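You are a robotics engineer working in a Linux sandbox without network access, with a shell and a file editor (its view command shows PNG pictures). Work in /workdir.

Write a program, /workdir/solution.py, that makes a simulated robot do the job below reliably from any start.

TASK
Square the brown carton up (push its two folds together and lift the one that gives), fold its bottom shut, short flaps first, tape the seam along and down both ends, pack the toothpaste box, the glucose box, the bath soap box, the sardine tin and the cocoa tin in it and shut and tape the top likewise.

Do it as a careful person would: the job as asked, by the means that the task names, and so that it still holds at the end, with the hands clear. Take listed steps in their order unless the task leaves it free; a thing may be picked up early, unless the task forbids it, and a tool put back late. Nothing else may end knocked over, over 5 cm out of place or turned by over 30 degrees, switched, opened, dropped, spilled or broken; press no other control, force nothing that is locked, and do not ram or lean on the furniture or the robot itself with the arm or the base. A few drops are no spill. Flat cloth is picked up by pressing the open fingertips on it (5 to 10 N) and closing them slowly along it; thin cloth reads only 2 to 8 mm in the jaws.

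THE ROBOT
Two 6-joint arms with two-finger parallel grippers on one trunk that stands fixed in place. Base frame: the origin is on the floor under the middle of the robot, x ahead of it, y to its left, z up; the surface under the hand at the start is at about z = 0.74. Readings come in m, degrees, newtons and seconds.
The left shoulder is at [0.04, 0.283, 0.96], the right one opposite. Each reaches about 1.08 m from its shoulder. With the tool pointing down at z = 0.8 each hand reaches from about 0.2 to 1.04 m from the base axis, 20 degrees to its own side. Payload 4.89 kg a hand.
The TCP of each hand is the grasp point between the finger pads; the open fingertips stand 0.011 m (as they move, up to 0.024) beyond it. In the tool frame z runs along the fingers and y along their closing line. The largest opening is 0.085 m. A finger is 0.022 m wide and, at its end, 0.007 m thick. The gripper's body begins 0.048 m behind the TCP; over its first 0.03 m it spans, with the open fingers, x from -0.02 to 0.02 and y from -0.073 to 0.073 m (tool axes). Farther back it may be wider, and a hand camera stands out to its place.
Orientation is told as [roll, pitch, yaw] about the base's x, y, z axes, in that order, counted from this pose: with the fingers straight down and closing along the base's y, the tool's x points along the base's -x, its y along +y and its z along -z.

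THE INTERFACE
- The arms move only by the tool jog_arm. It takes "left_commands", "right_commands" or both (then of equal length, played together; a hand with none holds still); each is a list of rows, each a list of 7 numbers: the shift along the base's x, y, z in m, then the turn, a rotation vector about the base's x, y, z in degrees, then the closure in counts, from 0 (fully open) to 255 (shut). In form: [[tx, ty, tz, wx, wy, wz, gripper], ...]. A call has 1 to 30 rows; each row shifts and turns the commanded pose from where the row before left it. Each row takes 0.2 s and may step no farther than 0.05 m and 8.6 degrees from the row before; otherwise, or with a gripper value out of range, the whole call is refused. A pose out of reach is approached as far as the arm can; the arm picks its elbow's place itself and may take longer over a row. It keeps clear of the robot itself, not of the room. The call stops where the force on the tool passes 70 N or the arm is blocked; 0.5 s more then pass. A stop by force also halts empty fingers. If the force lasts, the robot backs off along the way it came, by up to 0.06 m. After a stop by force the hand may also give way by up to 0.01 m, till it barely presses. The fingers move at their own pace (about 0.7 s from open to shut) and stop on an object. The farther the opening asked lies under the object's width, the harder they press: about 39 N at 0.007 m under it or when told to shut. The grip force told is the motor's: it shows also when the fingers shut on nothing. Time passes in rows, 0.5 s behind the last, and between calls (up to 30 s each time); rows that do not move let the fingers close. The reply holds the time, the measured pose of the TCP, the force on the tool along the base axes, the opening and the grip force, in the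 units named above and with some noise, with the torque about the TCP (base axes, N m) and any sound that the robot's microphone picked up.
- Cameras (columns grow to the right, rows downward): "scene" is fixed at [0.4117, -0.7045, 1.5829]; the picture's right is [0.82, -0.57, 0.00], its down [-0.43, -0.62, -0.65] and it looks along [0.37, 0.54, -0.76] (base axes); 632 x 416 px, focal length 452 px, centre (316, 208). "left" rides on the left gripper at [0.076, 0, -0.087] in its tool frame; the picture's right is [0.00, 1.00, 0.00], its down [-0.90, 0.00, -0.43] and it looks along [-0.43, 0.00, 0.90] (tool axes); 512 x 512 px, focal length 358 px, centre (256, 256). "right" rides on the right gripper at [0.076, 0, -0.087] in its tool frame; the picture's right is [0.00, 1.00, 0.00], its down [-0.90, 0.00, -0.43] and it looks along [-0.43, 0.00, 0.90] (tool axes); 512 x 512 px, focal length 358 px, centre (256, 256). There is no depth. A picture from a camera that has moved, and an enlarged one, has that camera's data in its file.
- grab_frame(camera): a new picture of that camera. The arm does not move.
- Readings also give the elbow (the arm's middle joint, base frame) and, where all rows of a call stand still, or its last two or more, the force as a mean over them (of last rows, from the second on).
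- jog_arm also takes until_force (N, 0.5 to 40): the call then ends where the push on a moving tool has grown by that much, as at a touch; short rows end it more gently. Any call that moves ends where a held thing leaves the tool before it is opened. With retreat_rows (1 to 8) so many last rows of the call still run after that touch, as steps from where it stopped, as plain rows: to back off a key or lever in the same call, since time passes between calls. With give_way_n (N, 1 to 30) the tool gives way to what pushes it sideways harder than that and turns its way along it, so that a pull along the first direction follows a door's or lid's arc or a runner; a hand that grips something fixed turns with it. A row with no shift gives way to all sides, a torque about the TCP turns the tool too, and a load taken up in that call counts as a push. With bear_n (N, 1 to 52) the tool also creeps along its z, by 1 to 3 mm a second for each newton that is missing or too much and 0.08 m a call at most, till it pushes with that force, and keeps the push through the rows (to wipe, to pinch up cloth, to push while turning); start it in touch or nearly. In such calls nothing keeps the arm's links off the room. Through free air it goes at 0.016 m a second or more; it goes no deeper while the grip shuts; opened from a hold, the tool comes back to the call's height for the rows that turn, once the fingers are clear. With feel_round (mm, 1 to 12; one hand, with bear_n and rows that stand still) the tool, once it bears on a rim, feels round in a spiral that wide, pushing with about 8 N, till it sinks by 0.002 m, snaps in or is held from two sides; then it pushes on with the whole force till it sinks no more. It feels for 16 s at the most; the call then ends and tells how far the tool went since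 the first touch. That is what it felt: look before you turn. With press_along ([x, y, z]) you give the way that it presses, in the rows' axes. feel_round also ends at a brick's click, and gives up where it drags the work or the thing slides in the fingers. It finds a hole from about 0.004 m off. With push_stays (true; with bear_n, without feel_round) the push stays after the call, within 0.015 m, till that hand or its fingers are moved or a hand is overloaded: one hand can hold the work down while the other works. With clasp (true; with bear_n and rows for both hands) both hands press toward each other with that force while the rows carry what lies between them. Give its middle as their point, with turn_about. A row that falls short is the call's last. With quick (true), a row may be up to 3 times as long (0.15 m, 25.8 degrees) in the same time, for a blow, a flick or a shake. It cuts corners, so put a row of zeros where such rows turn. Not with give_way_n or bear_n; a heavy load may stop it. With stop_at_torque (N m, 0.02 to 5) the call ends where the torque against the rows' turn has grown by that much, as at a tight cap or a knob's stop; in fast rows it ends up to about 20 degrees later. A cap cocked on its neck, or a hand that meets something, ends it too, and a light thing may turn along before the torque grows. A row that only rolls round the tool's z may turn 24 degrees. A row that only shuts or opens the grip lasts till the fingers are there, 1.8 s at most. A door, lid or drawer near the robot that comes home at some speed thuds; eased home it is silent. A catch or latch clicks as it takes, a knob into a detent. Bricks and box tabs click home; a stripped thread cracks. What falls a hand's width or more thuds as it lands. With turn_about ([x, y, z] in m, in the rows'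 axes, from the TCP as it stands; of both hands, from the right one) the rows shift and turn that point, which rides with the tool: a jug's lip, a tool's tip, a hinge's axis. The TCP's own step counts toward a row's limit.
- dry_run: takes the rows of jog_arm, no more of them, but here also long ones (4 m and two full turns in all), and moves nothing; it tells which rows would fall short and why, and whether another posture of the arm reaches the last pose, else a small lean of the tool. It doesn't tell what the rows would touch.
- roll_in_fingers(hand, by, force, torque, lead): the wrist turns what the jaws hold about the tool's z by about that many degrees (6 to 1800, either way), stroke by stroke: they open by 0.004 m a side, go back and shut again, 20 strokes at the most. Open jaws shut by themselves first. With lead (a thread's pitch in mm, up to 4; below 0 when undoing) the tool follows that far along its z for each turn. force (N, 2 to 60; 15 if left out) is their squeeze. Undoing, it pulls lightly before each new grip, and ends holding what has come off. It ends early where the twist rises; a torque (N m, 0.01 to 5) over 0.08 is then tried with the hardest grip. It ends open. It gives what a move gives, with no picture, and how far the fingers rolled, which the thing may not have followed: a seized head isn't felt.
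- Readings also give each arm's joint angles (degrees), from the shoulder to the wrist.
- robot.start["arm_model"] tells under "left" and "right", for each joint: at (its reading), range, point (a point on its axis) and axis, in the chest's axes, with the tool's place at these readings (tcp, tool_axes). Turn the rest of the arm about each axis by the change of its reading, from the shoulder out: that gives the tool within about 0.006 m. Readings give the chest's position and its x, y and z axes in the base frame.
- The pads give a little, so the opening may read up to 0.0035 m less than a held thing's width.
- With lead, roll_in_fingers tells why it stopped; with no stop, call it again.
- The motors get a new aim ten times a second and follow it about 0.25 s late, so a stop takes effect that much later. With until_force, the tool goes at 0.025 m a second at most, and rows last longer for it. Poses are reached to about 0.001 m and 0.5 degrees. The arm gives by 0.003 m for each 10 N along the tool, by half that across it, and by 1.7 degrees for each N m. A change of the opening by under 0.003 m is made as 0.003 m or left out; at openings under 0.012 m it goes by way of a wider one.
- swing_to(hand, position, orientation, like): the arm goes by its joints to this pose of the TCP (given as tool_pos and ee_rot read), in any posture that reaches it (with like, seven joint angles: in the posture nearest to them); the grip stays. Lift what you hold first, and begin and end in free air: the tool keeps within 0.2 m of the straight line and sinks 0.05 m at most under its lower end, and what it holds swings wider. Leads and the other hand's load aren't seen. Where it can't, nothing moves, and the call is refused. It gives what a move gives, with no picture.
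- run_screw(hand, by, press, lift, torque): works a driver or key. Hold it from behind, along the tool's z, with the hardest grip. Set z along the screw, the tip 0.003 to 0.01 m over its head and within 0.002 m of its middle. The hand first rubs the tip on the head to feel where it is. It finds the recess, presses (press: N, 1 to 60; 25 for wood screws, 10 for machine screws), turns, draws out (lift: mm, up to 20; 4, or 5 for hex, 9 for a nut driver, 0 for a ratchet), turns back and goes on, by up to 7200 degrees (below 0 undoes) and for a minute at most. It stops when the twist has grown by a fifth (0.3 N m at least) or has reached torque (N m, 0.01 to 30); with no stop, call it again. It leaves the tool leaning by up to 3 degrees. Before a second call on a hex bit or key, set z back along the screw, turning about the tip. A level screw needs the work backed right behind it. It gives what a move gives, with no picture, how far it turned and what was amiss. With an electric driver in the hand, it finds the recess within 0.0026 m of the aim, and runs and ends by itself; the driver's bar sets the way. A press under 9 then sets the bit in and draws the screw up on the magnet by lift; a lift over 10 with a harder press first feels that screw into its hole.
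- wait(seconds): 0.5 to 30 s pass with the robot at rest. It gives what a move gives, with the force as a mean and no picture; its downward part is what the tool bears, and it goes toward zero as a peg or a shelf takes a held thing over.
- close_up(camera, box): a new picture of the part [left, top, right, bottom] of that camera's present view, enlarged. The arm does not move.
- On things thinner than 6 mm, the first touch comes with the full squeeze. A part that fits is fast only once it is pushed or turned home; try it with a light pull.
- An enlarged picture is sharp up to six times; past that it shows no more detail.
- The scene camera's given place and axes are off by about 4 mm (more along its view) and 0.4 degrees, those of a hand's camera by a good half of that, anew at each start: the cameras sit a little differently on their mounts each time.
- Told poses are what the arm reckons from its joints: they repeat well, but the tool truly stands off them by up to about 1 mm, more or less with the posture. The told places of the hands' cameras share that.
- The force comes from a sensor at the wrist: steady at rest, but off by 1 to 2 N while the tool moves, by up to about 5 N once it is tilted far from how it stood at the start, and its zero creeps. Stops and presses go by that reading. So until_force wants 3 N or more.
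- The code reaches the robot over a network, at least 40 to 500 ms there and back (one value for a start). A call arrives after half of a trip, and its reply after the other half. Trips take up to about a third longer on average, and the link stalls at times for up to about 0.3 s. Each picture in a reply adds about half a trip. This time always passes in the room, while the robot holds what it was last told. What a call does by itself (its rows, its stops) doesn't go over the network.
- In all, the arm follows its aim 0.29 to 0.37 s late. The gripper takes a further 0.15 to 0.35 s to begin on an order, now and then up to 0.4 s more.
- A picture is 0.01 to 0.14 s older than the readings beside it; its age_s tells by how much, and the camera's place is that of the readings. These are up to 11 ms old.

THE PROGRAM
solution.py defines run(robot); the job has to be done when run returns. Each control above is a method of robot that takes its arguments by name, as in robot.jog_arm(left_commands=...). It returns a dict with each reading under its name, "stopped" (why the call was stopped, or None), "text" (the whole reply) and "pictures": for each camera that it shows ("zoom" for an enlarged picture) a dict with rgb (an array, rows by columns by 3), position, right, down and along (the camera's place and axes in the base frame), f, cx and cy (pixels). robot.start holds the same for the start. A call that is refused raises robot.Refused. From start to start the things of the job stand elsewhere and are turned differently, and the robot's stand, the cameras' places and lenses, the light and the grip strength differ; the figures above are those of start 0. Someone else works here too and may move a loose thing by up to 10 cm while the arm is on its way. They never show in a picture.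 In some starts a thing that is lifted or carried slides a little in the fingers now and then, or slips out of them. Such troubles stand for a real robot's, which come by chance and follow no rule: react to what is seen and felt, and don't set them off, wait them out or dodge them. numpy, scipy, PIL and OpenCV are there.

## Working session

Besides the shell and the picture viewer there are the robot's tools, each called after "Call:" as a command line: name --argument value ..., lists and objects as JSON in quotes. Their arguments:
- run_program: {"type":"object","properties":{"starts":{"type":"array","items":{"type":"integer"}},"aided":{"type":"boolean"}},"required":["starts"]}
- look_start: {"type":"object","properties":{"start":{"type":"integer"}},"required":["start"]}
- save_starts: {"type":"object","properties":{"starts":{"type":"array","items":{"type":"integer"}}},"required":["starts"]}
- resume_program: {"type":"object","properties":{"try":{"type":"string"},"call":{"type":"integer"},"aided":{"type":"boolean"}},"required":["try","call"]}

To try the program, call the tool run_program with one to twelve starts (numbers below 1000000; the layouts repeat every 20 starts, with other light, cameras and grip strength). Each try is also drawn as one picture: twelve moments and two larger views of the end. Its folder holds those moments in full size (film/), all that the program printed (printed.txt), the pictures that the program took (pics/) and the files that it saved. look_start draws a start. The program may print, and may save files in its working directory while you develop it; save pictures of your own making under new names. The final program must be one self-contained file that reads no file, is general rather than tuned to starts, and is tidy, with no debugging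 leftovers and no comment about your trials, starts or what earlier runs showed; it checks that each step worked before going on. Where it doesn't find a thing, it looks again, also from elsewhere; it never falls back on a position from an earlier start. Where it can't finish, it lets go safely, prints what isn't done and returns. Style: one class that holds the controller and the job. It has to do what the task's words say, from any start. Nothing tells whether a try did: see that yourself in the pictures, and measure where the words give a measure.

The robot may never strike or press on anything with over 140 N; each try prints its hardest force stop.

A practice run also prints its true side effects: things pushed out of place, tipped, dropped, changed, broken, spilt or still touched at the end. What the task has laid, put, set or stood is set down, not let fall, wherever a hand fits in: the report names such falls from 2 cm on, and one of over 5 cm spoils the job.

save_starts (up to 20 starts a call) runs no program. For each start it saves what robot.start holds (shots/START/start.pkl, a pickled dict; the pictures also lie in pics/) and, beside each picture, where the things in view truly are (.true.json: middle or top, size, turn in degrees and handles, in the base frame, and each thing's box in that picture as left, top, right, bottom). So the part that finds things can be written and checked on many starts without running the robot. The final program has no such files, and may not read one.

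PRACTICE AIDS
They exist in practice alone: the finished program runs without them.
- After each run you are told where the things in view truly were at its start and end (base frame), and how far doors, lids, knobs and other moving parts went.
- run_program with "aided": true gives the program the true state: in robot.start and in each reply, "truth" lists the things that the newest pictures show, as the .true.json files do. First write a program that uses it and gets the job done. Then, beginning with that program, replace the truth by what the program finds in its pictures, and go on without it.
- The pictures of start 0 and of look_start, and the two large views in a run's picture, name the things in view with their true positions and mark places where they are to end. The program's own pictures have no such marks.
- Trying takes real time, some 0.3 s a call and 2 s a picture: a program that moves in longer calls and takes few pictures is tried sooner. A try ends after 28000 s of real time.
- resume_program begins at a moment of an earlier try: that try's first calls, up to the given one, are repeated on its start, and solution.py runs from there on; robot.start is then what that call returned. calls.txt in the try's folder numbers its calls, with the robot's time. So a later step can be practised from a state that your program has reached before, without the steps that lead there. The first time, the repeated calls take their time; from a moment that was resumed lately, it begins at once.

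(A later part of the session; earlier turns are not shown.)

```bash
cd /workdir; ls; md5sum solution.py final_v2.py; cat mk.sh; cat x_full.py
```

```text
__pycache__
data.py
dev.py
e1.py
e10.py
e11.py
e12.py
e2.py
e3.py
e4.py
e5.py
e6.py
e7.py
e8.py
e9.py
final_v1.py
final_v2.py
flaps.py
gaps.py
geo.py
ik.py
kin.py
layouts.py
lg.sh
lg2.sh
lib.py
main.py
mk.sh
mock.py
mock2.py
mont.py
pics
res.py
rundata.py
runs
shots
show.sh
sm.sh
solution.py
src
src_v1
src_v10
src_v2
src_v3
src_v4
src_v5
src_v6
src_v7
src_v8
src_v9
start0
sub.py
tmp
vis.py
x_cut.py
x_drop.py
x_full.py
x_gap.py
x_home.py
x_pack.py
x_res.py
x_rim.py
x_seal.py
300dd90aea5e9258a7686c4564a4a131  solution.py
300dd90aea5e9258a7686c4564a4a131  final_v2.py
#!/bin/bash
# ./mk.sh [extra files]  -> solution.py ; without arguments the final program
cat src/[a-h]_*.py > main.py
if [ $# -eq 0 ]; then cat main.py src/z_run.py > solution.py; else cat main.py layouts.py dev.py "$@" > solution.py; fi
python3 -m py_compile solution.py && date
def run(robot):
    guarded(begin(robot, Aided).run)
```

```bash
cd /workdir; diff -r src src_v10; cat tmp/sag.py; cat dev.py
```

```text
diff -r src/a_head.py src_v10/a_head.py
72c72
< HANGING = 48.0
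---
> HANGING = 36.0
diff -r src/f_tape.py src_v10/f_tape.py
16,18c16,17
<         """The gun over a place, its nose lifted so high and its handle raised by the pitch; if steep, drawn back into reach."""
<         nose = GUN_NOSE + lift * Z - 0.005 * max(0.0, pitch - 32) * X
<         return self.gun_pose(turn(Z, place[2]) @ turn(Y, pitch), GUN_NOSE, on_table(place, nose), opening)
---
>         """The gun over a place, its nose lifted so high and its handle raised by the pitch."""
>         return self.gun_pose(turn(Z, place[2]) @ turn(Y, pitch), GUN_NOSE, on_table(place, GUN_NOSE + lift * Z), opening)
132,133c131,132
<         self.move({"right": [self.lying_gun_pose(place, 0.004 * share + 0.011 * share ** 6, pitch=HANGING * share)
<                              for share in np.linspace(0, 1, 11)[1:] ** 1.5]})
---
>         pitches = np.linspace(0, 1, 9)[1:] ** 1.5 * HANGING
>         self.move({"right": [self.lying_gun_pose(place, pitch / HANGING * 0.015, pitch=pitch) for pitch in pitches]})
147,154d145
<     def righting_way(self, hanging):
<         """Poses that bring the gun from a hanging pose to its turning place and roll it upright, nose down all the while."""
<         above, yaw = self.gun_turning_place(), lean_and_heading(hanging[1])[2] + 180
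<         angles = np.vstack([np.linspace([yaw, HANGING, 0], [WORK_YAW, HANGING, 0], int(abs(yaw - WORK_YAW) / 15) + 2),
<                             np.linspace([WORK_YAW, HANGING, 0], [self.carton[2] + 90, 38, -90], 10)[1:]])
<         return [hanging] + [(above, self.gun_pose(rotation, GUN_GRIP, above)[1], SHUT)
<                             for rotation in Rotation.from_euler("ZYX", angles, degrees=True).as_matrix()]
< 
159c150,152
<         self.move({"right": [shifted(start, 0.02 * Z), *self.righting_way(shifted(start, 0.06 * Z)), ready]})
---
>         above = self.gun_turning_place()
>         self.move({"right": [shifted(start, 0.02 * Z), shifted(start, 0.06 * Z), (above, start[1], SHUT),
>                              (above, ready[1], SHUT), ready]})
167c160,161
<         if gun[:, 2] @ self.axes()[:, 0] < -0.85:
---
>         way = [shifted(start, 0.06 * Z), (above, start[1], SHUT), (above, hanging[1], SHUT), hanging]
>         if gun[2, 2] < 0.6:
169,171c163,165
<             way = [shifted(start, Z * max(0.0, below)), self.roller_pose(-HALF_V - 0.04, 0.085, 100),
<                    *self.righting_way(hanging)[::-1]]
<         elif np.linalg.norm(start[0][:2] - hanging[0][:2]) + 0.1 * np.linalg.norm(start[1] - hanging[1]) < 0.08:
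---
>             way[:2] = [shifted(start, Z * max(0.0, below)), self.roller_pose(-HALF_V - 0.04, 0.085, 100),
>                        (above, self.roller_pose(0, 0, 142)[1], SHUT)]
>         elif np.linalg.norm((origin + gun @ GUN_NOSE - on_table(home, GUN_NOSE))[:2]) < 0.05:
173,175c167
<         else:
<             way = [shifted(start, 0.06 * Z), (above, start[1], SHUT), (above, hanging[1], SHUT), hanging]
<         way += [self.lying_gun_pose(home, 0.02, pitch=pitch) for pitch in np.linspace(HANGING, 0, 7)]
---
>         way += [self.lying_gun_pose(home, 0.02, pitch=pitch) for pitch in np.linspace(HANGING, 0, 6)]
import glob,re,numpy as np
rows=[]
for f in sorted(glob.glob('runs/0[2-5]*_start*/log.txt')):
    if int(f[5:8])<27: continue
    L=open(f).read().split('\n'); g=[int(m[1]) for l in L if (m:=re.search(r'M[\d.]+ g(\d+)',l)) and 'take_gun' in l]
    z=[float(m[1].split()[2]) for i,l in enumerate(L) if (m:=re.search(r'hub \[(.*)\] sag',l)) and 'ready_gun' in L[i-1]]
    s=[float(m[2]) for i,l in enumerate(L) if (m:=re.search(r'hub \[(.*)\] sag (.*)',l)) and 'ready_gun' in L[i-1]]
    if g: rows.append((np.median(g),f[5:-8],s,z))
rows.sort()
print(len(rows), np.percentile([r[0] for r in rows],[0,5,25,50,75,100]))
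for r in rows[:22]: print(*r)
import json, traceback, sys, pickle, base64, zlib
np.set_printoptions(precision=4, suppress=True, linewidth=200)
LOG = open('log.txt', 'w')
def log(*a):
    LOG.write(' '.join(map(str, a)) + '\n'); LOG.flush()
def mm(v): return '(' + ','.join(f'{x*1000:.0f}' for x in v) + ')'
class Spy:
    def __init__(s, robot):
        s.robot = robot; s.start = robot.start; s.Refused = robot.Refused; s.T = {}; s.now = {}; s.n = 0; s.pics = []; s.take(robot.start); s.job = None
    def dump(s):
        with open('states.pkl', 'ab') as f: pickle.dump((s.n, {k: v for k, v in s.job.__dict__.items() if k not in ('robot', 'reading', 'fixed')}, s.T), f)
        if len(s.job.fixed): np.save('fixed.npy', s.job.fixed)
    def take(s, r):
        t = r.get('truth')
        if t:
            t = t['things'] if isinstance(t, dict) else t
            s.now = {x['name'].replace('brown carton ', ''): x for x in t}; s.T.update(s.now)
        return r
    def where(s):
        f = sys._getframe(2); names = []
        while f and len(names) < 6:
            if f.f_code.co_name not in ('move', 'fly', 'follow', '<dictcomp>', '<listcomp>', 'picture', 'set_opening', 'travel', 'hover'): names.append(f'{f.f_code.co_name}:{f.f_lineno}')
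            f = f.f_back
        return names[0]
    def state(s):
        o = []
        for n, t in sorted(s.now.items()):
            k = ''.join(w[0] for w in n.split())
            if 'now' in t and k not in ('bw', 'rw') and abs(t['now'] - (90 if k == 'lw' else 0)) > 1.5: o.append(f"{k}={t['now']:.0f}")
            elif n == 'brown carton' and 'centre' in t: o.append(f"C{mm(t['centre'])}y{t['yaw']+90:.0f}t{t['tilt']}")
        return ' '.join(o)
    def jog_arm(s, **k):
        s.dump(); r = s.take(s.robot.jog_arm(**k)); s.n += 1
        o = f"{s.n} [{r['time_s']:.0f}] {s.where()}"
        for h in SIDE:
            if h + '_commands' in k or np.linalg.norm(r[h + '_wrist_force']) > 5:
                o += f" {h[0].upper()}{mm(r[h+'_tool_pos'])} F(" + ','.join(f'{x:.1f}' for x in r[h + '_wrist_force']) + f") w{r[h+'_grip_width']*1000:.0f}"
                if h == 'right' and abs(r['right_grip_width'] - .022) < .004: o += f" M{np.linalg.norm(r['right_ft_torque']):.2f} g{r['right_grip_force']:.0f}"
        if r['stopped']: o += ' STOP ' + r['stopped'][11:75]
        ex = [l for l in r['text'].split('\n') if not l.startswith(('stops so', 'left_', 'right_', 'time_s', 'chest', 'left j', 'right j', 'stopped'))]
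        log(o, ('## ' + ' / '.join(ex)[:230]) if ex else '', s.state()); return r
    def grab_frame(s, camera):
        s.dump(); r = s.take(s.robot.grab_frame(camera=camera)); s.n += 1
        s.pics.append(dict(n=s.n, camera=camera, where=s.where(), truth=s.now, position=list(map(float, r['pictures'][camera]['position'])),
                           carton=None if s.job.carton is None else list(map(float, s.job.carton)), hinge=s.job.hinge,
                           pose={h: [list(map(float, s.job.reading[h + '_tool_pos'])), list(map(float, s.job.reading[h + '_ee_rot'])), float(s.job.width(h))] for h in SIDE}))
        json.dump(s.pics, open('pics.json', 'w')); return r
    def __getattr__(s, name):
        def call(**k):
            s.dump(); s.n += 1; return s.take(getattr(s.robot, name)(**k))
        return call
NAMES = {'tape gun': 'red tape gun'}
def true_place(T, name):
    t = T[NAMES.get(name, name)]; return np.array([*t['centre'][:2], t['yaw']], float)
def true_carton(T, state):
    t = T['brown carton']; yaw = wrap(t['yaw'] + 90, 180); Q = turn(Z, yaw); c = np.array(t['centre'])
    if state == 'flat': c = c - .085 * Q[:, 1]
    elif state.startswith('lying'): c = c - .085 * np.cos(np.radians(T.get('left wall', {}).get('now', 90))) * Q[:, 1]
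    else: c = c + .087 * Q[:, 0] * (1 if c[2] > .84 else -1)
    return np.array([c[0], c[1], yaw])
class Aided(CartonPacker):
    def see_carton(s, views, stages):
        q = super().see_carton(views, stages); e = ''
        try:
            tr = true_carton(s.robot.now, s.stage); e = mm([*((s.carton - tr)[:2] @ turn(Z, tr[2])[:2, :2]), wrap(s.carton[2] - tr[2], 180) / 1000])
        except Exception: pass
        log('   carton', s.stage, s.carton, f'q{q:.2f}', e); return q
    def sighting(s, name, views, where, base=0.0):
        r = super().sighting(name, views, where, base); log('   thing', name, r[1], f'P{r[2]}' if r[2] else '', f'q{r[0]:.2f}', err(s.robot.T, name, r[1]), where.__name__[:2]); return r
    def hub_offset(s):
        r = super().hub_offset(); log('   hub', np.round(r * 1000, 1), f'sag {s.sag:.1f}'); return r
    def taped(s, views):
        seam = np.array([(0, v, s.hinge) for v in np.linspace(-0.11, 0.11, 12)])
        log('   tape', np.max([tape_contrast(view, s.carton, seam) for view in views], axis=0).round(2), *[tape_contrast(view, s.carton, np.array([(0, side * HALF_V, s.hinge - z) for z in (0.012, 0.025, 0.038, .05)])).round(2) for view, side in zip(views, SIDE.values())])
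        return super().taped(views)
    def let_go(s, hands):
        log('   MISHAP', repr(sys.exc_info()[1])[:150]); super().let_go(hands)
    def find_carton(s, *stages):
        r = super().find_carton(*stages); stages == ('top open',) and goods_state(s); return r
def err(T, n, p):
    if 'centre' not in T.get(NAMES.get(n, n), {}): return '?'
    t = true_place(T, n); return mm([p[0] - t[0], p[1] - t[1], 0 if 'cocoa' in n else wrap(p[2] - t[2], 360 if 'gun' in n else 180) / 1000])
def goods_state(job):
    for n, t in job.robot.now.items():
        if n in GOODS and 'centre' in t: log('     ', n, mm((np.array(t['centre']) - job.at(0, 0, 0)) @ job.axes()), wrap(t['yaw'] - job.carton[2], 180), t['tilt'])
def begin(robot, cls, state=None):
    spy = Spy(robot); job = cls(spy); spy.job = job
    if state:
        spy.n, d, T = pickle.loads(zlib.decompress(base64.b64decode(state))); job.__dict__.update(d); spy.T = {**T, **spy.T}
    return job
def guarded(f):
    try: f()
    except Exception: log(traceback.format_exc()); print(traceback.format_exc()[-300:])
```

```bash
cd /workdir; cat src/a_head.py; cat src/f_tape.py
```

```text
"""Square up a flat carton, tape its bottom, pack five goods in it and tape its top.

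The carton's own axes are u (across the seam, away from the robot) and v (along the seam, to the left).
A place is (x, y, yaw) on the table. A tool pose is (position, rotation, opening).
"""
import contextlib
import re

import cv2
import numpy as np
from scipy import ndimage, optimize
from scipy.spatial import cKDTree
from scipy.spatial.transform import Rotation

X, Y, Z = np.eye(3)
TABLE = 0.74

# Robot
SIDE = {"left": 1, "right": -1}
ARM_BASE = {"left": np.array([0.06, 0.42]), "right": np.array([0.06, -0.42])}
SHOULDER_HEIGHT, ARM_LENGTH, WRIST_ASIDE, WRIST_LINK, TOOL_LENGTH = 0.96, 0.814, 0.1333, 0.0997, 0.242
LOWEST_HEADING = -205.0
OPEN, SHUT = 0.085, 0.0
PAD_MIDDLE = 0.014
TRAVEL_HEIGHT = 1.08
STIFFNESS = 3000.0
# Where a hand looks over the table from: x, height and lean
LOOKOUTS = ((0.45, 1.24, 0), (0.68, 1.2, 5), (0.54, 1.14, 0), (0.75, 1.12, 5))
LOOKOUT_Y = {"left": 0.11, "right": -0.45}
CAMERA_IN_TOOL = {"position": np.array([0.076, 0, -0.087]), "right": Y,
                  "down": np.array([-0.902, 0, -0.431]), "along": np.array([-0.431, 0, 0.902])}

# Carton: half sizes between the middles of the walls, and heights over the table
HALF_U, HALF_V, CARD = 0.087, 0.122, 0.0035
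FLAT_U, FLAT_V = 0.136, 0.205
HINGE = {"bottom": 0.187, "top": 0.104}
FLOOR, CEILING = 0.007, 0.098
HEIGHT = {"flat": 0.009, "lying": 0.177, "bottom open": 0.270, "bottom shut": 0.186,
          "lying taped": 0.177, "top open": 0.187, "top shut": 0.103}
WALL_MIDDLE = {"lying": 0.089, "bottom": 0.136, "top": 0.054}
SPRUNG_BACK = 43.0
WORK_YAW = 20.0

# Goods in packing order: size, u of the middle in the carton, and the v to try in turn
GOODS = {
    "toothpaste box": ((0.150, 0.040, 0.034), 0.0, (-0.026, 0.046)),
    "glucose box": ((0.095, 0.050, 0.040), 0.021, (0.046, -0.026)),
    "bath soap box": ((0.085, 0.052, 0.033), 0.021, (-0.024, 0.046, -0.046)),
    "sardine tin": ((0.104, 0.056, 0.027), 0.021, (0.047, -0.024, -0.046)),
    "cocoa tin": ((0.054, 0.054, 0.044), 0.0, (-0.084, -0.089, 0.0)),
}
ROUND = "cocoa tin"
HAND_U = 0.021
# Heights of a good's underside while it is carried
CARRY_HEIGHT, OVER_RIM = 0.078, 0.222

# Tape gun lying on its side: x runs from the handle to the roller, z up from the table
GUN = "tape gun"
GUN_GRIP = np.array([-0.036, -0.0145, 0.028])
GUN_END = np.array([-0.126, -0.0145, 0.028])
GUN_NOSE = np.array([0.155, -0.048, 0.0])
GUN_ROLLER = np.array([0.1415, -0.048, 0.029])
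GUN_HUB = np.array([0.0365, 0.011, 0.053])
GUN_PLATE = np.array([(-0.044, -0.031, 0), (-0.044, 0.025, 0), (0.062, 0.025, 0), (0.144, -0.047, 0), (0.137, -0.055, 0)])
GUN_MIDDLE = np.array([0.0, 0.0, 0.028])
# How the gun can rest, as roll, pitch and height of its middle: on its plate, upturned, and three ways on edge
GUN_POSTURES = ((0, 0, 0.028), (180, -4, 0.027), (-90, 50, 0.088), (-90, -21, 0.051), (90, -7, 0.043))
ROLLER_RADIUS, ROLL_RADIUS, HUB_RADIUS = 0.012, 0.054, 0.037
HANDLE_WIDTH, ROLL_WIDTH = 0.022, 0.054
TAPE_DOWN = 0.057
# The gun is carried nose down by this angle, so that its weight twists it less in the fingers
HANGING = 48.0


def turn(axis, degrees):
    return Rotation.from_rotvec(np.asarray(axis, float) * degrees, degrees=True).as_matrix()


def down(heading):
    """Tool rotation with the fingers straight down; at heading 0 the camera is on the robot's side."""
    return turn(Z, heading) @ np.diag([-1.0, 1.0, -1.0])


GUN_TO_TOOL = turn(Y, -25) @ down(180)


def wrap(degrees, period=360.0):
    return (degrees + period / 2) % period - period / 2


def lean_and_heading(rotation):
    """Splits a tool rotation into a level rotation vector and a heading that the wrist can turn to."""
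    axis = np.cross(-Z, rotation[:, 2])
    sine = np.linalg.norm(axis)
    lean = axis / max(sine, 1e-9) * np.degrees(np.arctan2(sine, -rotation[2, 2]))
    upright = turn(lean, -1.0) @ rotation
    heading = np.degrees(np.arctan2(-upright[1, 0], -upright[0, 0]))
    return np.array([lean[0], lean[1], (heading - LOWEST_HEADING) % 360 + LOWEST_HEADING])


def tip_length(opening):
    """How far the fingertips stand beyond the TCP."""
    return 0.011 + 0.0498 * (np.sqrt(1 - ((opening / 2 - 0.0045) / 0.0572) ** 2) - 0.747)


def touching(rotation, opening, point, normal, finger=0, gap=0.002):
    """The pose with one fingertip (1 or -1) or both (0) just off a surface at that point."""
    edges = (finger * opening / 2, finger * (opening / 2 + 0.007)) if finger else (-opening / 2, opening / 2)
    corners = np.array([[x, y, tip_length(opening)] for x in (-0.011, 0.011) for y in edges]) @ rotation.T
    middle = corners.mean(0)
    return point - middle + normal * (gap - ((corners - middle) @ normal).min()), rotation, opening


def shifted(pose, shift, opening=None):
    return pose[0] + shift, pose[1], pose[2] if opening is None else opening


def backed(pose, distance, opening=None):
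    return shifted(pose, -distance * pose[1][:, 2], opening)


def on_table(place, points):
    """Base coordinates of points given in the axes of a thing at that place."""
    return np.asarray(points, float) @ turn(Z, place[2]).T + [place[0], place[1], TABLE]


def rectangle(half_u, half_v, spacing=0.008):
    u = np.linspace(-half_u, half_u, int(2 * half_u / spacing) + 2)
    v = np.linspace(-half_v, half_v, int(2 * half_v / spacing) + 2)
    return np.array([(a, b, 0.0) for a in u for b in v if abs(a) == half_u or abs(b) == half_v])


def circle(centre, radius, count=24):
    angles = np.linspace(0, 2 * np.pi, count, endpoint=False)
    return np.asarray(centre, float) + radius * np.column_stack([np.cos(angles), np.sin(angles), 0 * angles])


def size_of(name, posture):
    """A good's length, width and height; in posture 1 it lies on its side."""
    length, width, height = GOODS[name][0]
    return (length, height, width) if posture else (length, width, height)


def resting(points, posture):
    """Where points of the tape gun are when it rests in that posture."""
    roll, pitch, height = GUN_POSTURES[posture]
    return (points - GUN_MIDDLE) @ (turn(Y, pitch) @ turn(X, roll)).T + height * Z


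def footprint(name, posture):
    """Points round a good or the tape gun, in its own axes."""
    if name == GUN:
        return resting(np.vstack([circle(GUN_HUB, ROLL_RADIUS), circle(GUN_ROLLER, ROLLER_RADIUS, 8),
                                  rectangle(0.07, 0.011) + [-0.085, -0.0145, 0], rectangle(0.03, 0.02) + [0.1, -0.03, 0]]), posture)
    length, width, _ = size_of(name, posture)
    return circle((0, 0, 0), width / 2) if name == ROUND and not posture else rectangle(length / 2, width / 2)


def room(points, place, half_u, half_v, middle_u=0.0):
    """Least distance from the points to a rectangle at that place; below 0 if one lies in it."""
    if not len(points):
        return 1.0
    cosine, sine = np.cos(np.radians(place[2])), np.sin(np.radians(place[2]))
    x, y = points[:, 0] - place[0], points[:, 1] - place[1]
    u, v = np.abs(cosine * x + sine * y - middle_u) - half_u, np.abs(cosine * y - sine * x) - half_v
    return (np.hypot(np.maximum(u, 0), np.maximum(v, 0)) + np.minimum(np.maximum(u, v), 0)).min()


def reach(hand, point):
    return np.linalg.norm(np.asarray(point)[:2] - ARM_BASE[hand])


def bearing(hand, wrist):
    """The direction in which an arm points when its wrist is over that point."""
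    x, y = wrist[:2] - ARM_BASE[hand]
    return np.degrees(np.arctan2(y, x) + SIDE[hand] * np.arcsin(min(1.0, WRIST_ASIDE / np.hypot(x, y))))


def overreach(hand, pose):
    """How far a pose lies beyond the arm's reach; below 0 if it lies within."""
    wrist = backed(pose, TOOL_LENGTH)[0]
    aside = -SIDE[hand] * turn(Z, bearing(hand, wrist)) @ Y
    link = SIDE[hand] * np.cross(aside, pose[1][:, 2])
    forearm_end = wrist - WRIST_LINK * link / np.linalg.norm(link) - WRIST_ASIDE * aside
    return np.linalg.norm(forearm_end - [*ARM_BASE[hand], SHOULDER_HEIGHT]) - ARM_LENGTH


def within_reach(hand, pose):
    """The pose, drawn toward the shoulder as far as the arm needs."""
    while (excess := overreach(hand, pose)) > 0.0002:
        inward = [*ARM_BASE[hand], SHOULDER_HEIGHT] - backed(pose, TOOL_LENGTH)[0]
        pose = shifted(pose, excess * inward / np.linalg.norm(inward))
    return pose


def apart(first, second, period=180.0):
    """How far two places differ, with a turn counted at 0.1 m from the middle."""
    return np.hypot(*(first[:2] - second[:2])) + 0.1 * abs(np.radians(wrap(first[2] - second[2], period)))



    # ---------------------------------------------------------------- taping

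    def gun_pose(self, rotation, gun_point, point, opening=SHUT):
        """The right hand's pose that puts a point of the tape gun, so turned, at that point."""
        tool = rotation @ turn(Y, -self.sag) @ GUN_TO_TOOL
        return backed((point + rotation @ (GUN_GRIP - gun_point), tool, opening), PAD_MIDDLE)

    def held_gun(self):
        """The origin and rotation of the tape gun in the right hand."""
        position, tool = self.measured("right")
        rotation = tool @ GUN_TO_TOOL.T @ turn(Y, self.sag)
        return position + PAD_MIDDLE * tool[:, 2] - rotation @ GUN_GRIP, rotation

    def lying_gun_pose(self, place, lift=0.0, opening=SHUT, pitch=0.0):
        """The gun over a place, its nose lifted so high and its handle raised by the pitch; if steep, drawn back into reach."""
        nose = GUN_NOSE + lift * Z - 0.005 * max(0.0, pitch - 32) * X
        return self.gun_pose(turn(Z, place[2]) @ turn(Y, pitch), GUN_NOSE, on_table(place, nose), opening)

    def roller_pose(self, along, height, handle):
        """The roller on the seam's plane, so high over the hinges; the handle points that many degrees up from +v."""
        rotation = self.axes() @ turn(Y, -90) @ turn(Z, 270 - handle)
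        return self.gun_pose(rotation, GUN_ROLLER, self.at(0, along, self.hinge + height))

    def gun_yard(self):
        """A clear place in easy reach, where a fallen gun is set right."""
        return np.array([self.near_edge + 0.2, self.gun_turning_place()[1] - 0.04, 15.0])

    def gun_lies_badly(self):
        """Whether the gun has fallen where the right hand lacks the reach or the room to take it."""
        place = self.places[GUN]
        if self.gun_home is None or apart(place, self.gun_home, 360) < 0.05 or np.hypot(*(place - self.gun_yard())[:2]) < 0.06:
            return False
        return (not all(0.3 < reach("right", on_table(place, [x, 0, 0])) < 0.86 for x in (-0.21, 0.05))
                or room(self.tall_things(), place, 0.19, 0.085, -0.05) < 0)

    def gun_to_grip(self):
        """The gun's place, turned as little as the wrist needs to get round to it; the jaws then turn the gun along."""
        place, posture = self.places[GUN], self.posture[GUN]
        grip = resting((GUN_GRIP, GUN_END, GUN_HUB)[min(posture, 2)], posture)
        point = on_table(place, grip)
        yaw = next((yaw for yaw in place[2] + np.array(sorted(range(-14, 15), key=abs))
                    if abs(lean_and_heading(down(yaw + 180))[2] - bearing("right", point)) < 171), place[2])
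        return np.append((point - turn(Z, yaw) @ grip)[:2], yaw)

    def approach_gun(self):
        """Brings the right hand over the tape gun and finds it from there; a fallen gun is first set right."""
        self.sag = 0.0
        for attempt in range(10):
            if GUN not in self.places:
                self.seek(GUN, "right")
            if attempt < 4 and self.gun_lies_badly():
                self.succeeds(self.draw, "right", GUN, self.gun_yard(), 8.0, hands=["right"])
                del self.places[GUN]
                continue
            place = self.places[GUN]
            self.hover("right", self.lying_gun_pose(self.gun_to_grip(), 0.12 if self.posture[GUN] < 2 else 0.24, 0.06))
            try:
                self.find_thing(GUN, "right")
            except RuntimeError:
                del self.places[GUN]
                continue
            if apart(place, self.places[GUN], 360) < 0.03:
                if not self.posture[GUN]:
                    return
                self.succeeds(self.turn_gun_over if self.posture[GUN] == 1 else self.tip_gun, hands=["right"])
                del self.places[GUN]
        raise RuntimeError("the tape gun does not lie still on its plate")

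    def grip_gun(self, pose, width):
        if self.move({"right": [pose]}, guard=8):
            raise RuntimeError("the fingers met something at the tape gun")
        self.set_opening("right", SHUT)
        if abs(self.width("right") - width) > 0.005:
            raise RuntimeError("the tape gun is not properly in the fingers")

    def tip_gun(self):
        """Takes the gun that stands on edge by its roll, carries it to the yard and tips it onto its plate."""
        def pose(place, lift, opening=SHUT, tilt=0.0):
            rotation = turn(X, -side * tilt)
            point = on_table(place, edge + rotation @ (grip - edge) + lift * Z)
            return point, turn(Z, place[2]) @ rotation @ down(180), opening

        start, posture = self.gun_to_grip(), self.posture[GUN]
        side = np.sign(GUN_POSTURES[posture][0])
        grip, edge = resting(GUN_HUB, posture) * [1, 0, 1] + [0.015, 0, 0.045], side * GUN_MIDDLE[2] * Y
        goal = self.gun_yard() - 0.06 * side * Y
        self.fly({"right": [pose(start, 0.15, OPEN)]})
        self.grip_gun(pose(start, 0, OPEN), ROLL_WIDTH)
        tipping = [pose(goal, 0.003, tilt=tilt) for tilt in range(0, 46, 5)]
        self.move({"right": [pose(start, 0.02), pose(goal, 0.02), *tipping]}, step=0.025)
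        self.set_opening("right", OPEN)
        self.fly({"right": [backed(self.aim["right"], 0.07)]}, step=0.015)

    def turn_gun_over(self):
        """Hangs the upturned gun by the end of its handle, and lays it down over its nose the other way, in the yard."""
        def pose(point, heading, lean, opening=SHUT):
            return backed((point, turn(Z, heading) @ turn(Y, -lean) @ down(0), opening), PAD_MIDDLE)

        def over_nose(elevation):
            return length * (np.sin(elevation) * Z - np.cos(elevation) * turn(Z, yard[2]) @ X) + GUN_END[2] * np.cos(elevation) * Z

        length, place = GUN_NOSE[0] - GUN_END[0], self.gun_to_grip()
        yard = self.gun_yard() + 0.13 * X
        end, heading = on_table(place, resting(GUN_END, 1) + 0.005 * Z), lean_and_heading(down(place[2] + 180))[2]
        self.travel({"right": pose(end + 0.07 * Z, heading, -20, 0.05)}, height=0.95)
        self.grip_gun(pose(end, heading, -20, 0.05), HANDLE_WIDTH)
        carried = np.linspace([*end[:2], TABLE + length + 0.03, heading], [*yard[:2], TABLE + length + 0.03, yard[2]], 13)
        way = [pose(state[:3], state[3], 30) for state in carried]
        self.move({"right": [*way, pose(carried[-1, :3], yard[2], 92)]}, step=0.025)
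        if not self.move({"right": [pose(on_table(yard, [0, 0, 0.16]), yard[2], 92)]}, guard=4):
            raise RuntimeError("the tape gun's nose does not meet the table")
        point = backed(self.measured("right") + (SHUT,), -PAD_MIDDLE)[0]
        elevations = np.linspace(np.radians(80), 0, 81)
        start = min(elevations, key=lambda elevation: abs(TABLE + over_nose(elevation)[2] - point[2]))
        self.move({"right": [pose(point + over_nose(elevation) - over_nose(start), yard[2], lean)
                             for elevation, lean in np.linspace([start, 92], [0.01, 25], 25)[1:]]})
        self.set_opening("right", 0.05)
        self.fly({"right": [shifted(self.aim["right"], 0.1 * Z)]})

    def take_gun(self):
        self.approach_gun()
        place = self.gun_to_grip()
        self.fly({"right": [self.lying_gun_pose(place, 0.04, 0.06)]})
        self.grip_gun(self.lying_gun_pose(place, 0, 0.06), HANDLE_WIDTH)
        self.hub_at_grasp = self.hub_offset()
        if np.linalg.norm(self.hub_at_grasp) > 0.012:
            raise RuntimeError("the tape gun is not seen where it belongs in the fingers")
        self.taken["right"] = GUN
        del self.places[GUN]
        self.gun_home = place if self.gun_home is None else self.gun_home
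        self.move({"right": [self.lying_gun_pose(place, 0.004 * share + 0.011 * share ** 6, pitch=HANGING * share)
                             for share in np.linspace(0, 1, 11)[1:] ** 1.5]})
        self.check_gun()

    def check_gun(self):
        """Allows for the angle by which the gun has turned between the pads; it may not have slid far."""
        slid, swing = self.hub_offset() - self.hub_at_grasp, np.cross(Y, GUN_HUB - GUN_GRIP)
        angle = slid @ swing / (swing @ swing)
        self.sag += np.degrees(np.clip(angle, -0.4, 0.4))
        if abs(self.sag) > 9 or np.linalg.norm(slid - angle * swing) > 0.005:
            raise RuntimeError("the tape gun has slid in the fingers")

    def gun_turning_place(self):
        return self.at(-0.055, -0.40, 0.24)

    def righting_way(self, hanging):
        """Poses that bring the gun from a hanging pose to its turning place and roll it upright, nose down all the while."""
        above, yaw = self.gun_turning_place(), lean_and_heading(hanging[1])[2] + 180
        angles = np.vstack([np.linspace([yaw, HANGING, 0], [WORK_YAW, HANGING, 0], int(abs(yaw - WORK_YAW) / 15) + 2),
                            np.linspace([WORK_YAW, HANGING, 0], [self.carton[2] + 90, 38, -90], 10)[1:]])
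        return [hanging] + [(above, self.gun_pose(rotation, GUN_GRIP, above)[1], SHUT)
                            for rotation in Rotation.from_euler("ZYX", angles, degrees=True).as_matrix()]

    def ready_gun(self):
        """Takes the tape gun and brings it upright, with its roller off the right end wall."""
        self.take_gun()
        start, ready = self.aim["right"], self.roller_pose(-HALF_V - 0.04, -TAPE_DOWN, 142)
        self.move({"right": [shifted(start, 0.02 * Z), *self.righting_way(shifted(start, 0.06 * Z)), ready]})
        self.check_gun()

    def return_gun(self, guard=None):
        """Lays the tape gun down where it was taken, on a way that clears flaps that have sprung back."""
        start, above, home = self.aim["right"], self.gun_turning_place(), self.gun_home
        hanging = self.lying_gun_pose(home, 0.075, pitch=HANGING)
        origin, gun = self.held_gun()
        if gun[:, 2] @ self.axes()[:, 0] < -0.85:
            below = TABLE + self.hinge + 0.085 - (origin + gun @ GUN_ROLLER)[2]
            way = [shifted(start, Z * max(0.0, below)), self.roller_pose(-HALF_V - 0.04, 0.085, 100),
                   *self.righting_way(hanging)[::-1]]
        elif np.linalg.norm(start[0][:2] - hanging[0][:2]) + 0.1 * np.linalg.norm(start[1] - hanging[1]) < 0.08:
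            way = []
        else:
            way = [shifted(start, 0.06 * Z), (above, start[1], SHUT), (above, hanging[1], SHUT), hanging]
        way += [self.lying_gun_pose(home, 0.02, pitch=pitch) for pitch in np.linspace(HANGING, 0, 7)]
        if self.move({"right": way}, guard=guard):
            raise RuntimeError("the tape gun met something on its way back")
        self.places[GUN] = home
        self.move({"right": [self.lying_gun_pose(home, -0.008)]}, guard=6)
        self.set_opening("right", 0.06)
        self.fly({"right": [self.lying_gun_pose(home, 0.12, 0.06)]})

    def see_gun_home(self):
        """Makes sure that the tape gun, if it has been taken, lies where it was found."""
        for _ in range(5):
            if self.gun_home is None:
                return
            self.approach_gun()
            if apart(self.places[GUN], self.gun_home, 360) < 0.03:
                self.gun_home = None
            elif self.succeeds(self.take_gun, hands=["right"]):
                self.succeeds(self.return_gun, hands=["right"])
        raise RuntimeError("the tape gun is not back in its place")

    def roll(self, path, inward, force, rest, depth):
        """Rolls through (along, height, handle) steps and holds the push; gives the depth that this takes."""
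        for state in path:
            self.move({"right": [shifted(self.roller_pose(*state), depth * inward)]}, step=0.012)
            push = (rest - self.force("right")) @ inward
            depth += float(np.clip((force - push) / STIFFNESS, -0.002, 0.002))
        return depth

    def corner_hold(self):
        """The left hand leaves the seam and pins the carton down by its far left corner."""
        u, v = self.axes().T[:2]
        rotation = self.axes() @ turn(Y, 27) @ turn(X, -20) @ down(-135)
        hold = touching(rotation, SHUT, self.at(0.066, 0.07, self.hinge + CARD / 2), Z, gap=0.003)
        off = shifted(self.aim["left"], 0.03 * (v + Z), 0.05)
        self.fly({"left": [shifted(off, -0.02 * (v + Z), self.aim["left"][2]), off, shifted(off, 0.03 * (u + v)),
                           shifted(off, 0.05 * (u + v), SHUT), shifted(hold, 0.04 * Z + 0.05 * v + 0.02 * u), hold]})
        self.press({"left": -Z}, 20.0, 0.025)

    def leave_carton(self):
        """The left hand lets go of the carton and gets out of the tape gun's way."""
        u, v = self.axes().T[:2]
        self.fly({"left": [shifted(self.aim["left"], shift) for shift in (0.05 * Z + 0.03 * u, 0.14 * Z + 0.08 * u + 0.3 * v)]})

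    def tape_seam(self):
        """Runs the gun up the right end, along the seam and down the left end, and cuts the tape."""
        v = self.axes()[:, 1]
        top = CARD / 2 + ROLLER_RADIUS
        wall = HALF_V + top

        def round_edge(side, gap, handles):
            """Poses that carry the roller round the top edge of an end wall, from that wall up to the top."""
            return [self.roller_pose(side * (wall - ROLLER_RADIUS + (ROLLER_RADIUS + gap) * np.cos(angle)),
                                     CARD / 2 + ROLLER_RADIUS * np.sin(angle), handle)
                    for angle, handle in zip(np.linspace(0, np.pi / 2, len(handles)), handles)]

        self.press({"left": -Z}, 16.0, 0.02, {"left": np.zeros(3)})
        self.move({"right": [self.roller_pose(-wall - 0.008, -TAPE_DOWN, 142)]}, step=0.015)
        rest = self.force("right")
        depth = self.press({"right": v}, 7.5, 0.03)["right"] - 0.008
        depth = self.roll([(-wall, height, 142) for height in np.linspace(-TAPE_DOWN, -0.004, 5)[1:]], v, 7.0, rest, depth)
        self.carton = self.carton + [*(depth - 0.003) * v[:2], 0]
        self.move({"right": round_edge(-1, 0.0, np.linspace(142, 65, 7))}, step=0.02, sweep=6)

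        rest = self.force("right")
        self.move({"right": [self.roller_pose(-HALF_V + 0.009, top, 65)]})
        depth = self.press({"right": -Z}, 9.0, 0.02, {"right": rest})["right"]
        depth = self.roll([(along, top, 65) for along in np.linspace(-HALF_V, -0.015, 5)[1:]], -Z, 9.0, rest, depth)
        self.corner_hold()
        self.roll([(along, top, 65) for along in np.linspace(-0.015, HALF_V, 6)[1:]], -Z, 9.0, rest, depth)

        self.move({"right": round_edge(1, 0.003, np.linspace(20, 65, 5))[::-1]}, step=0.02, sweep=6)
        rest = self.force("right")
        depth, lowest = -0.002, -TAPE_DOWN - 0.003
        for state in np.linspace((wall, -0.017, 20), (wall, lowest, 32), 5):
            self.move({"right": [shifted(self.roller_pose(*state), -depth * v)]}, step=0.012)
            depth += self.press({"right": -v}, 6.0, 0.025, {"right": rest})["right"]

        self.sounds = ""
        for handle in (40, 46, 50, 53, 56, 59):
            self.move({"right": [self.roller_pose(wall - depth, lowest, handle)]}, sweep=5)
            if "snap" in self.sounds:
                break
            depth += self.press({"right": -v}, 5.0, 0.025, {"right": rest})["right"]
        self.move({"right": [self.roller_pose(wall + 0.05, lowest, 62)]}, step=0.008)
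        if "snap" not in self.sounds:
            self.move({"right": [self.roller_pose(wall + 0.1, lowest + 0.02, 75)]}, step=0.008)
        self.leave_carton()
```

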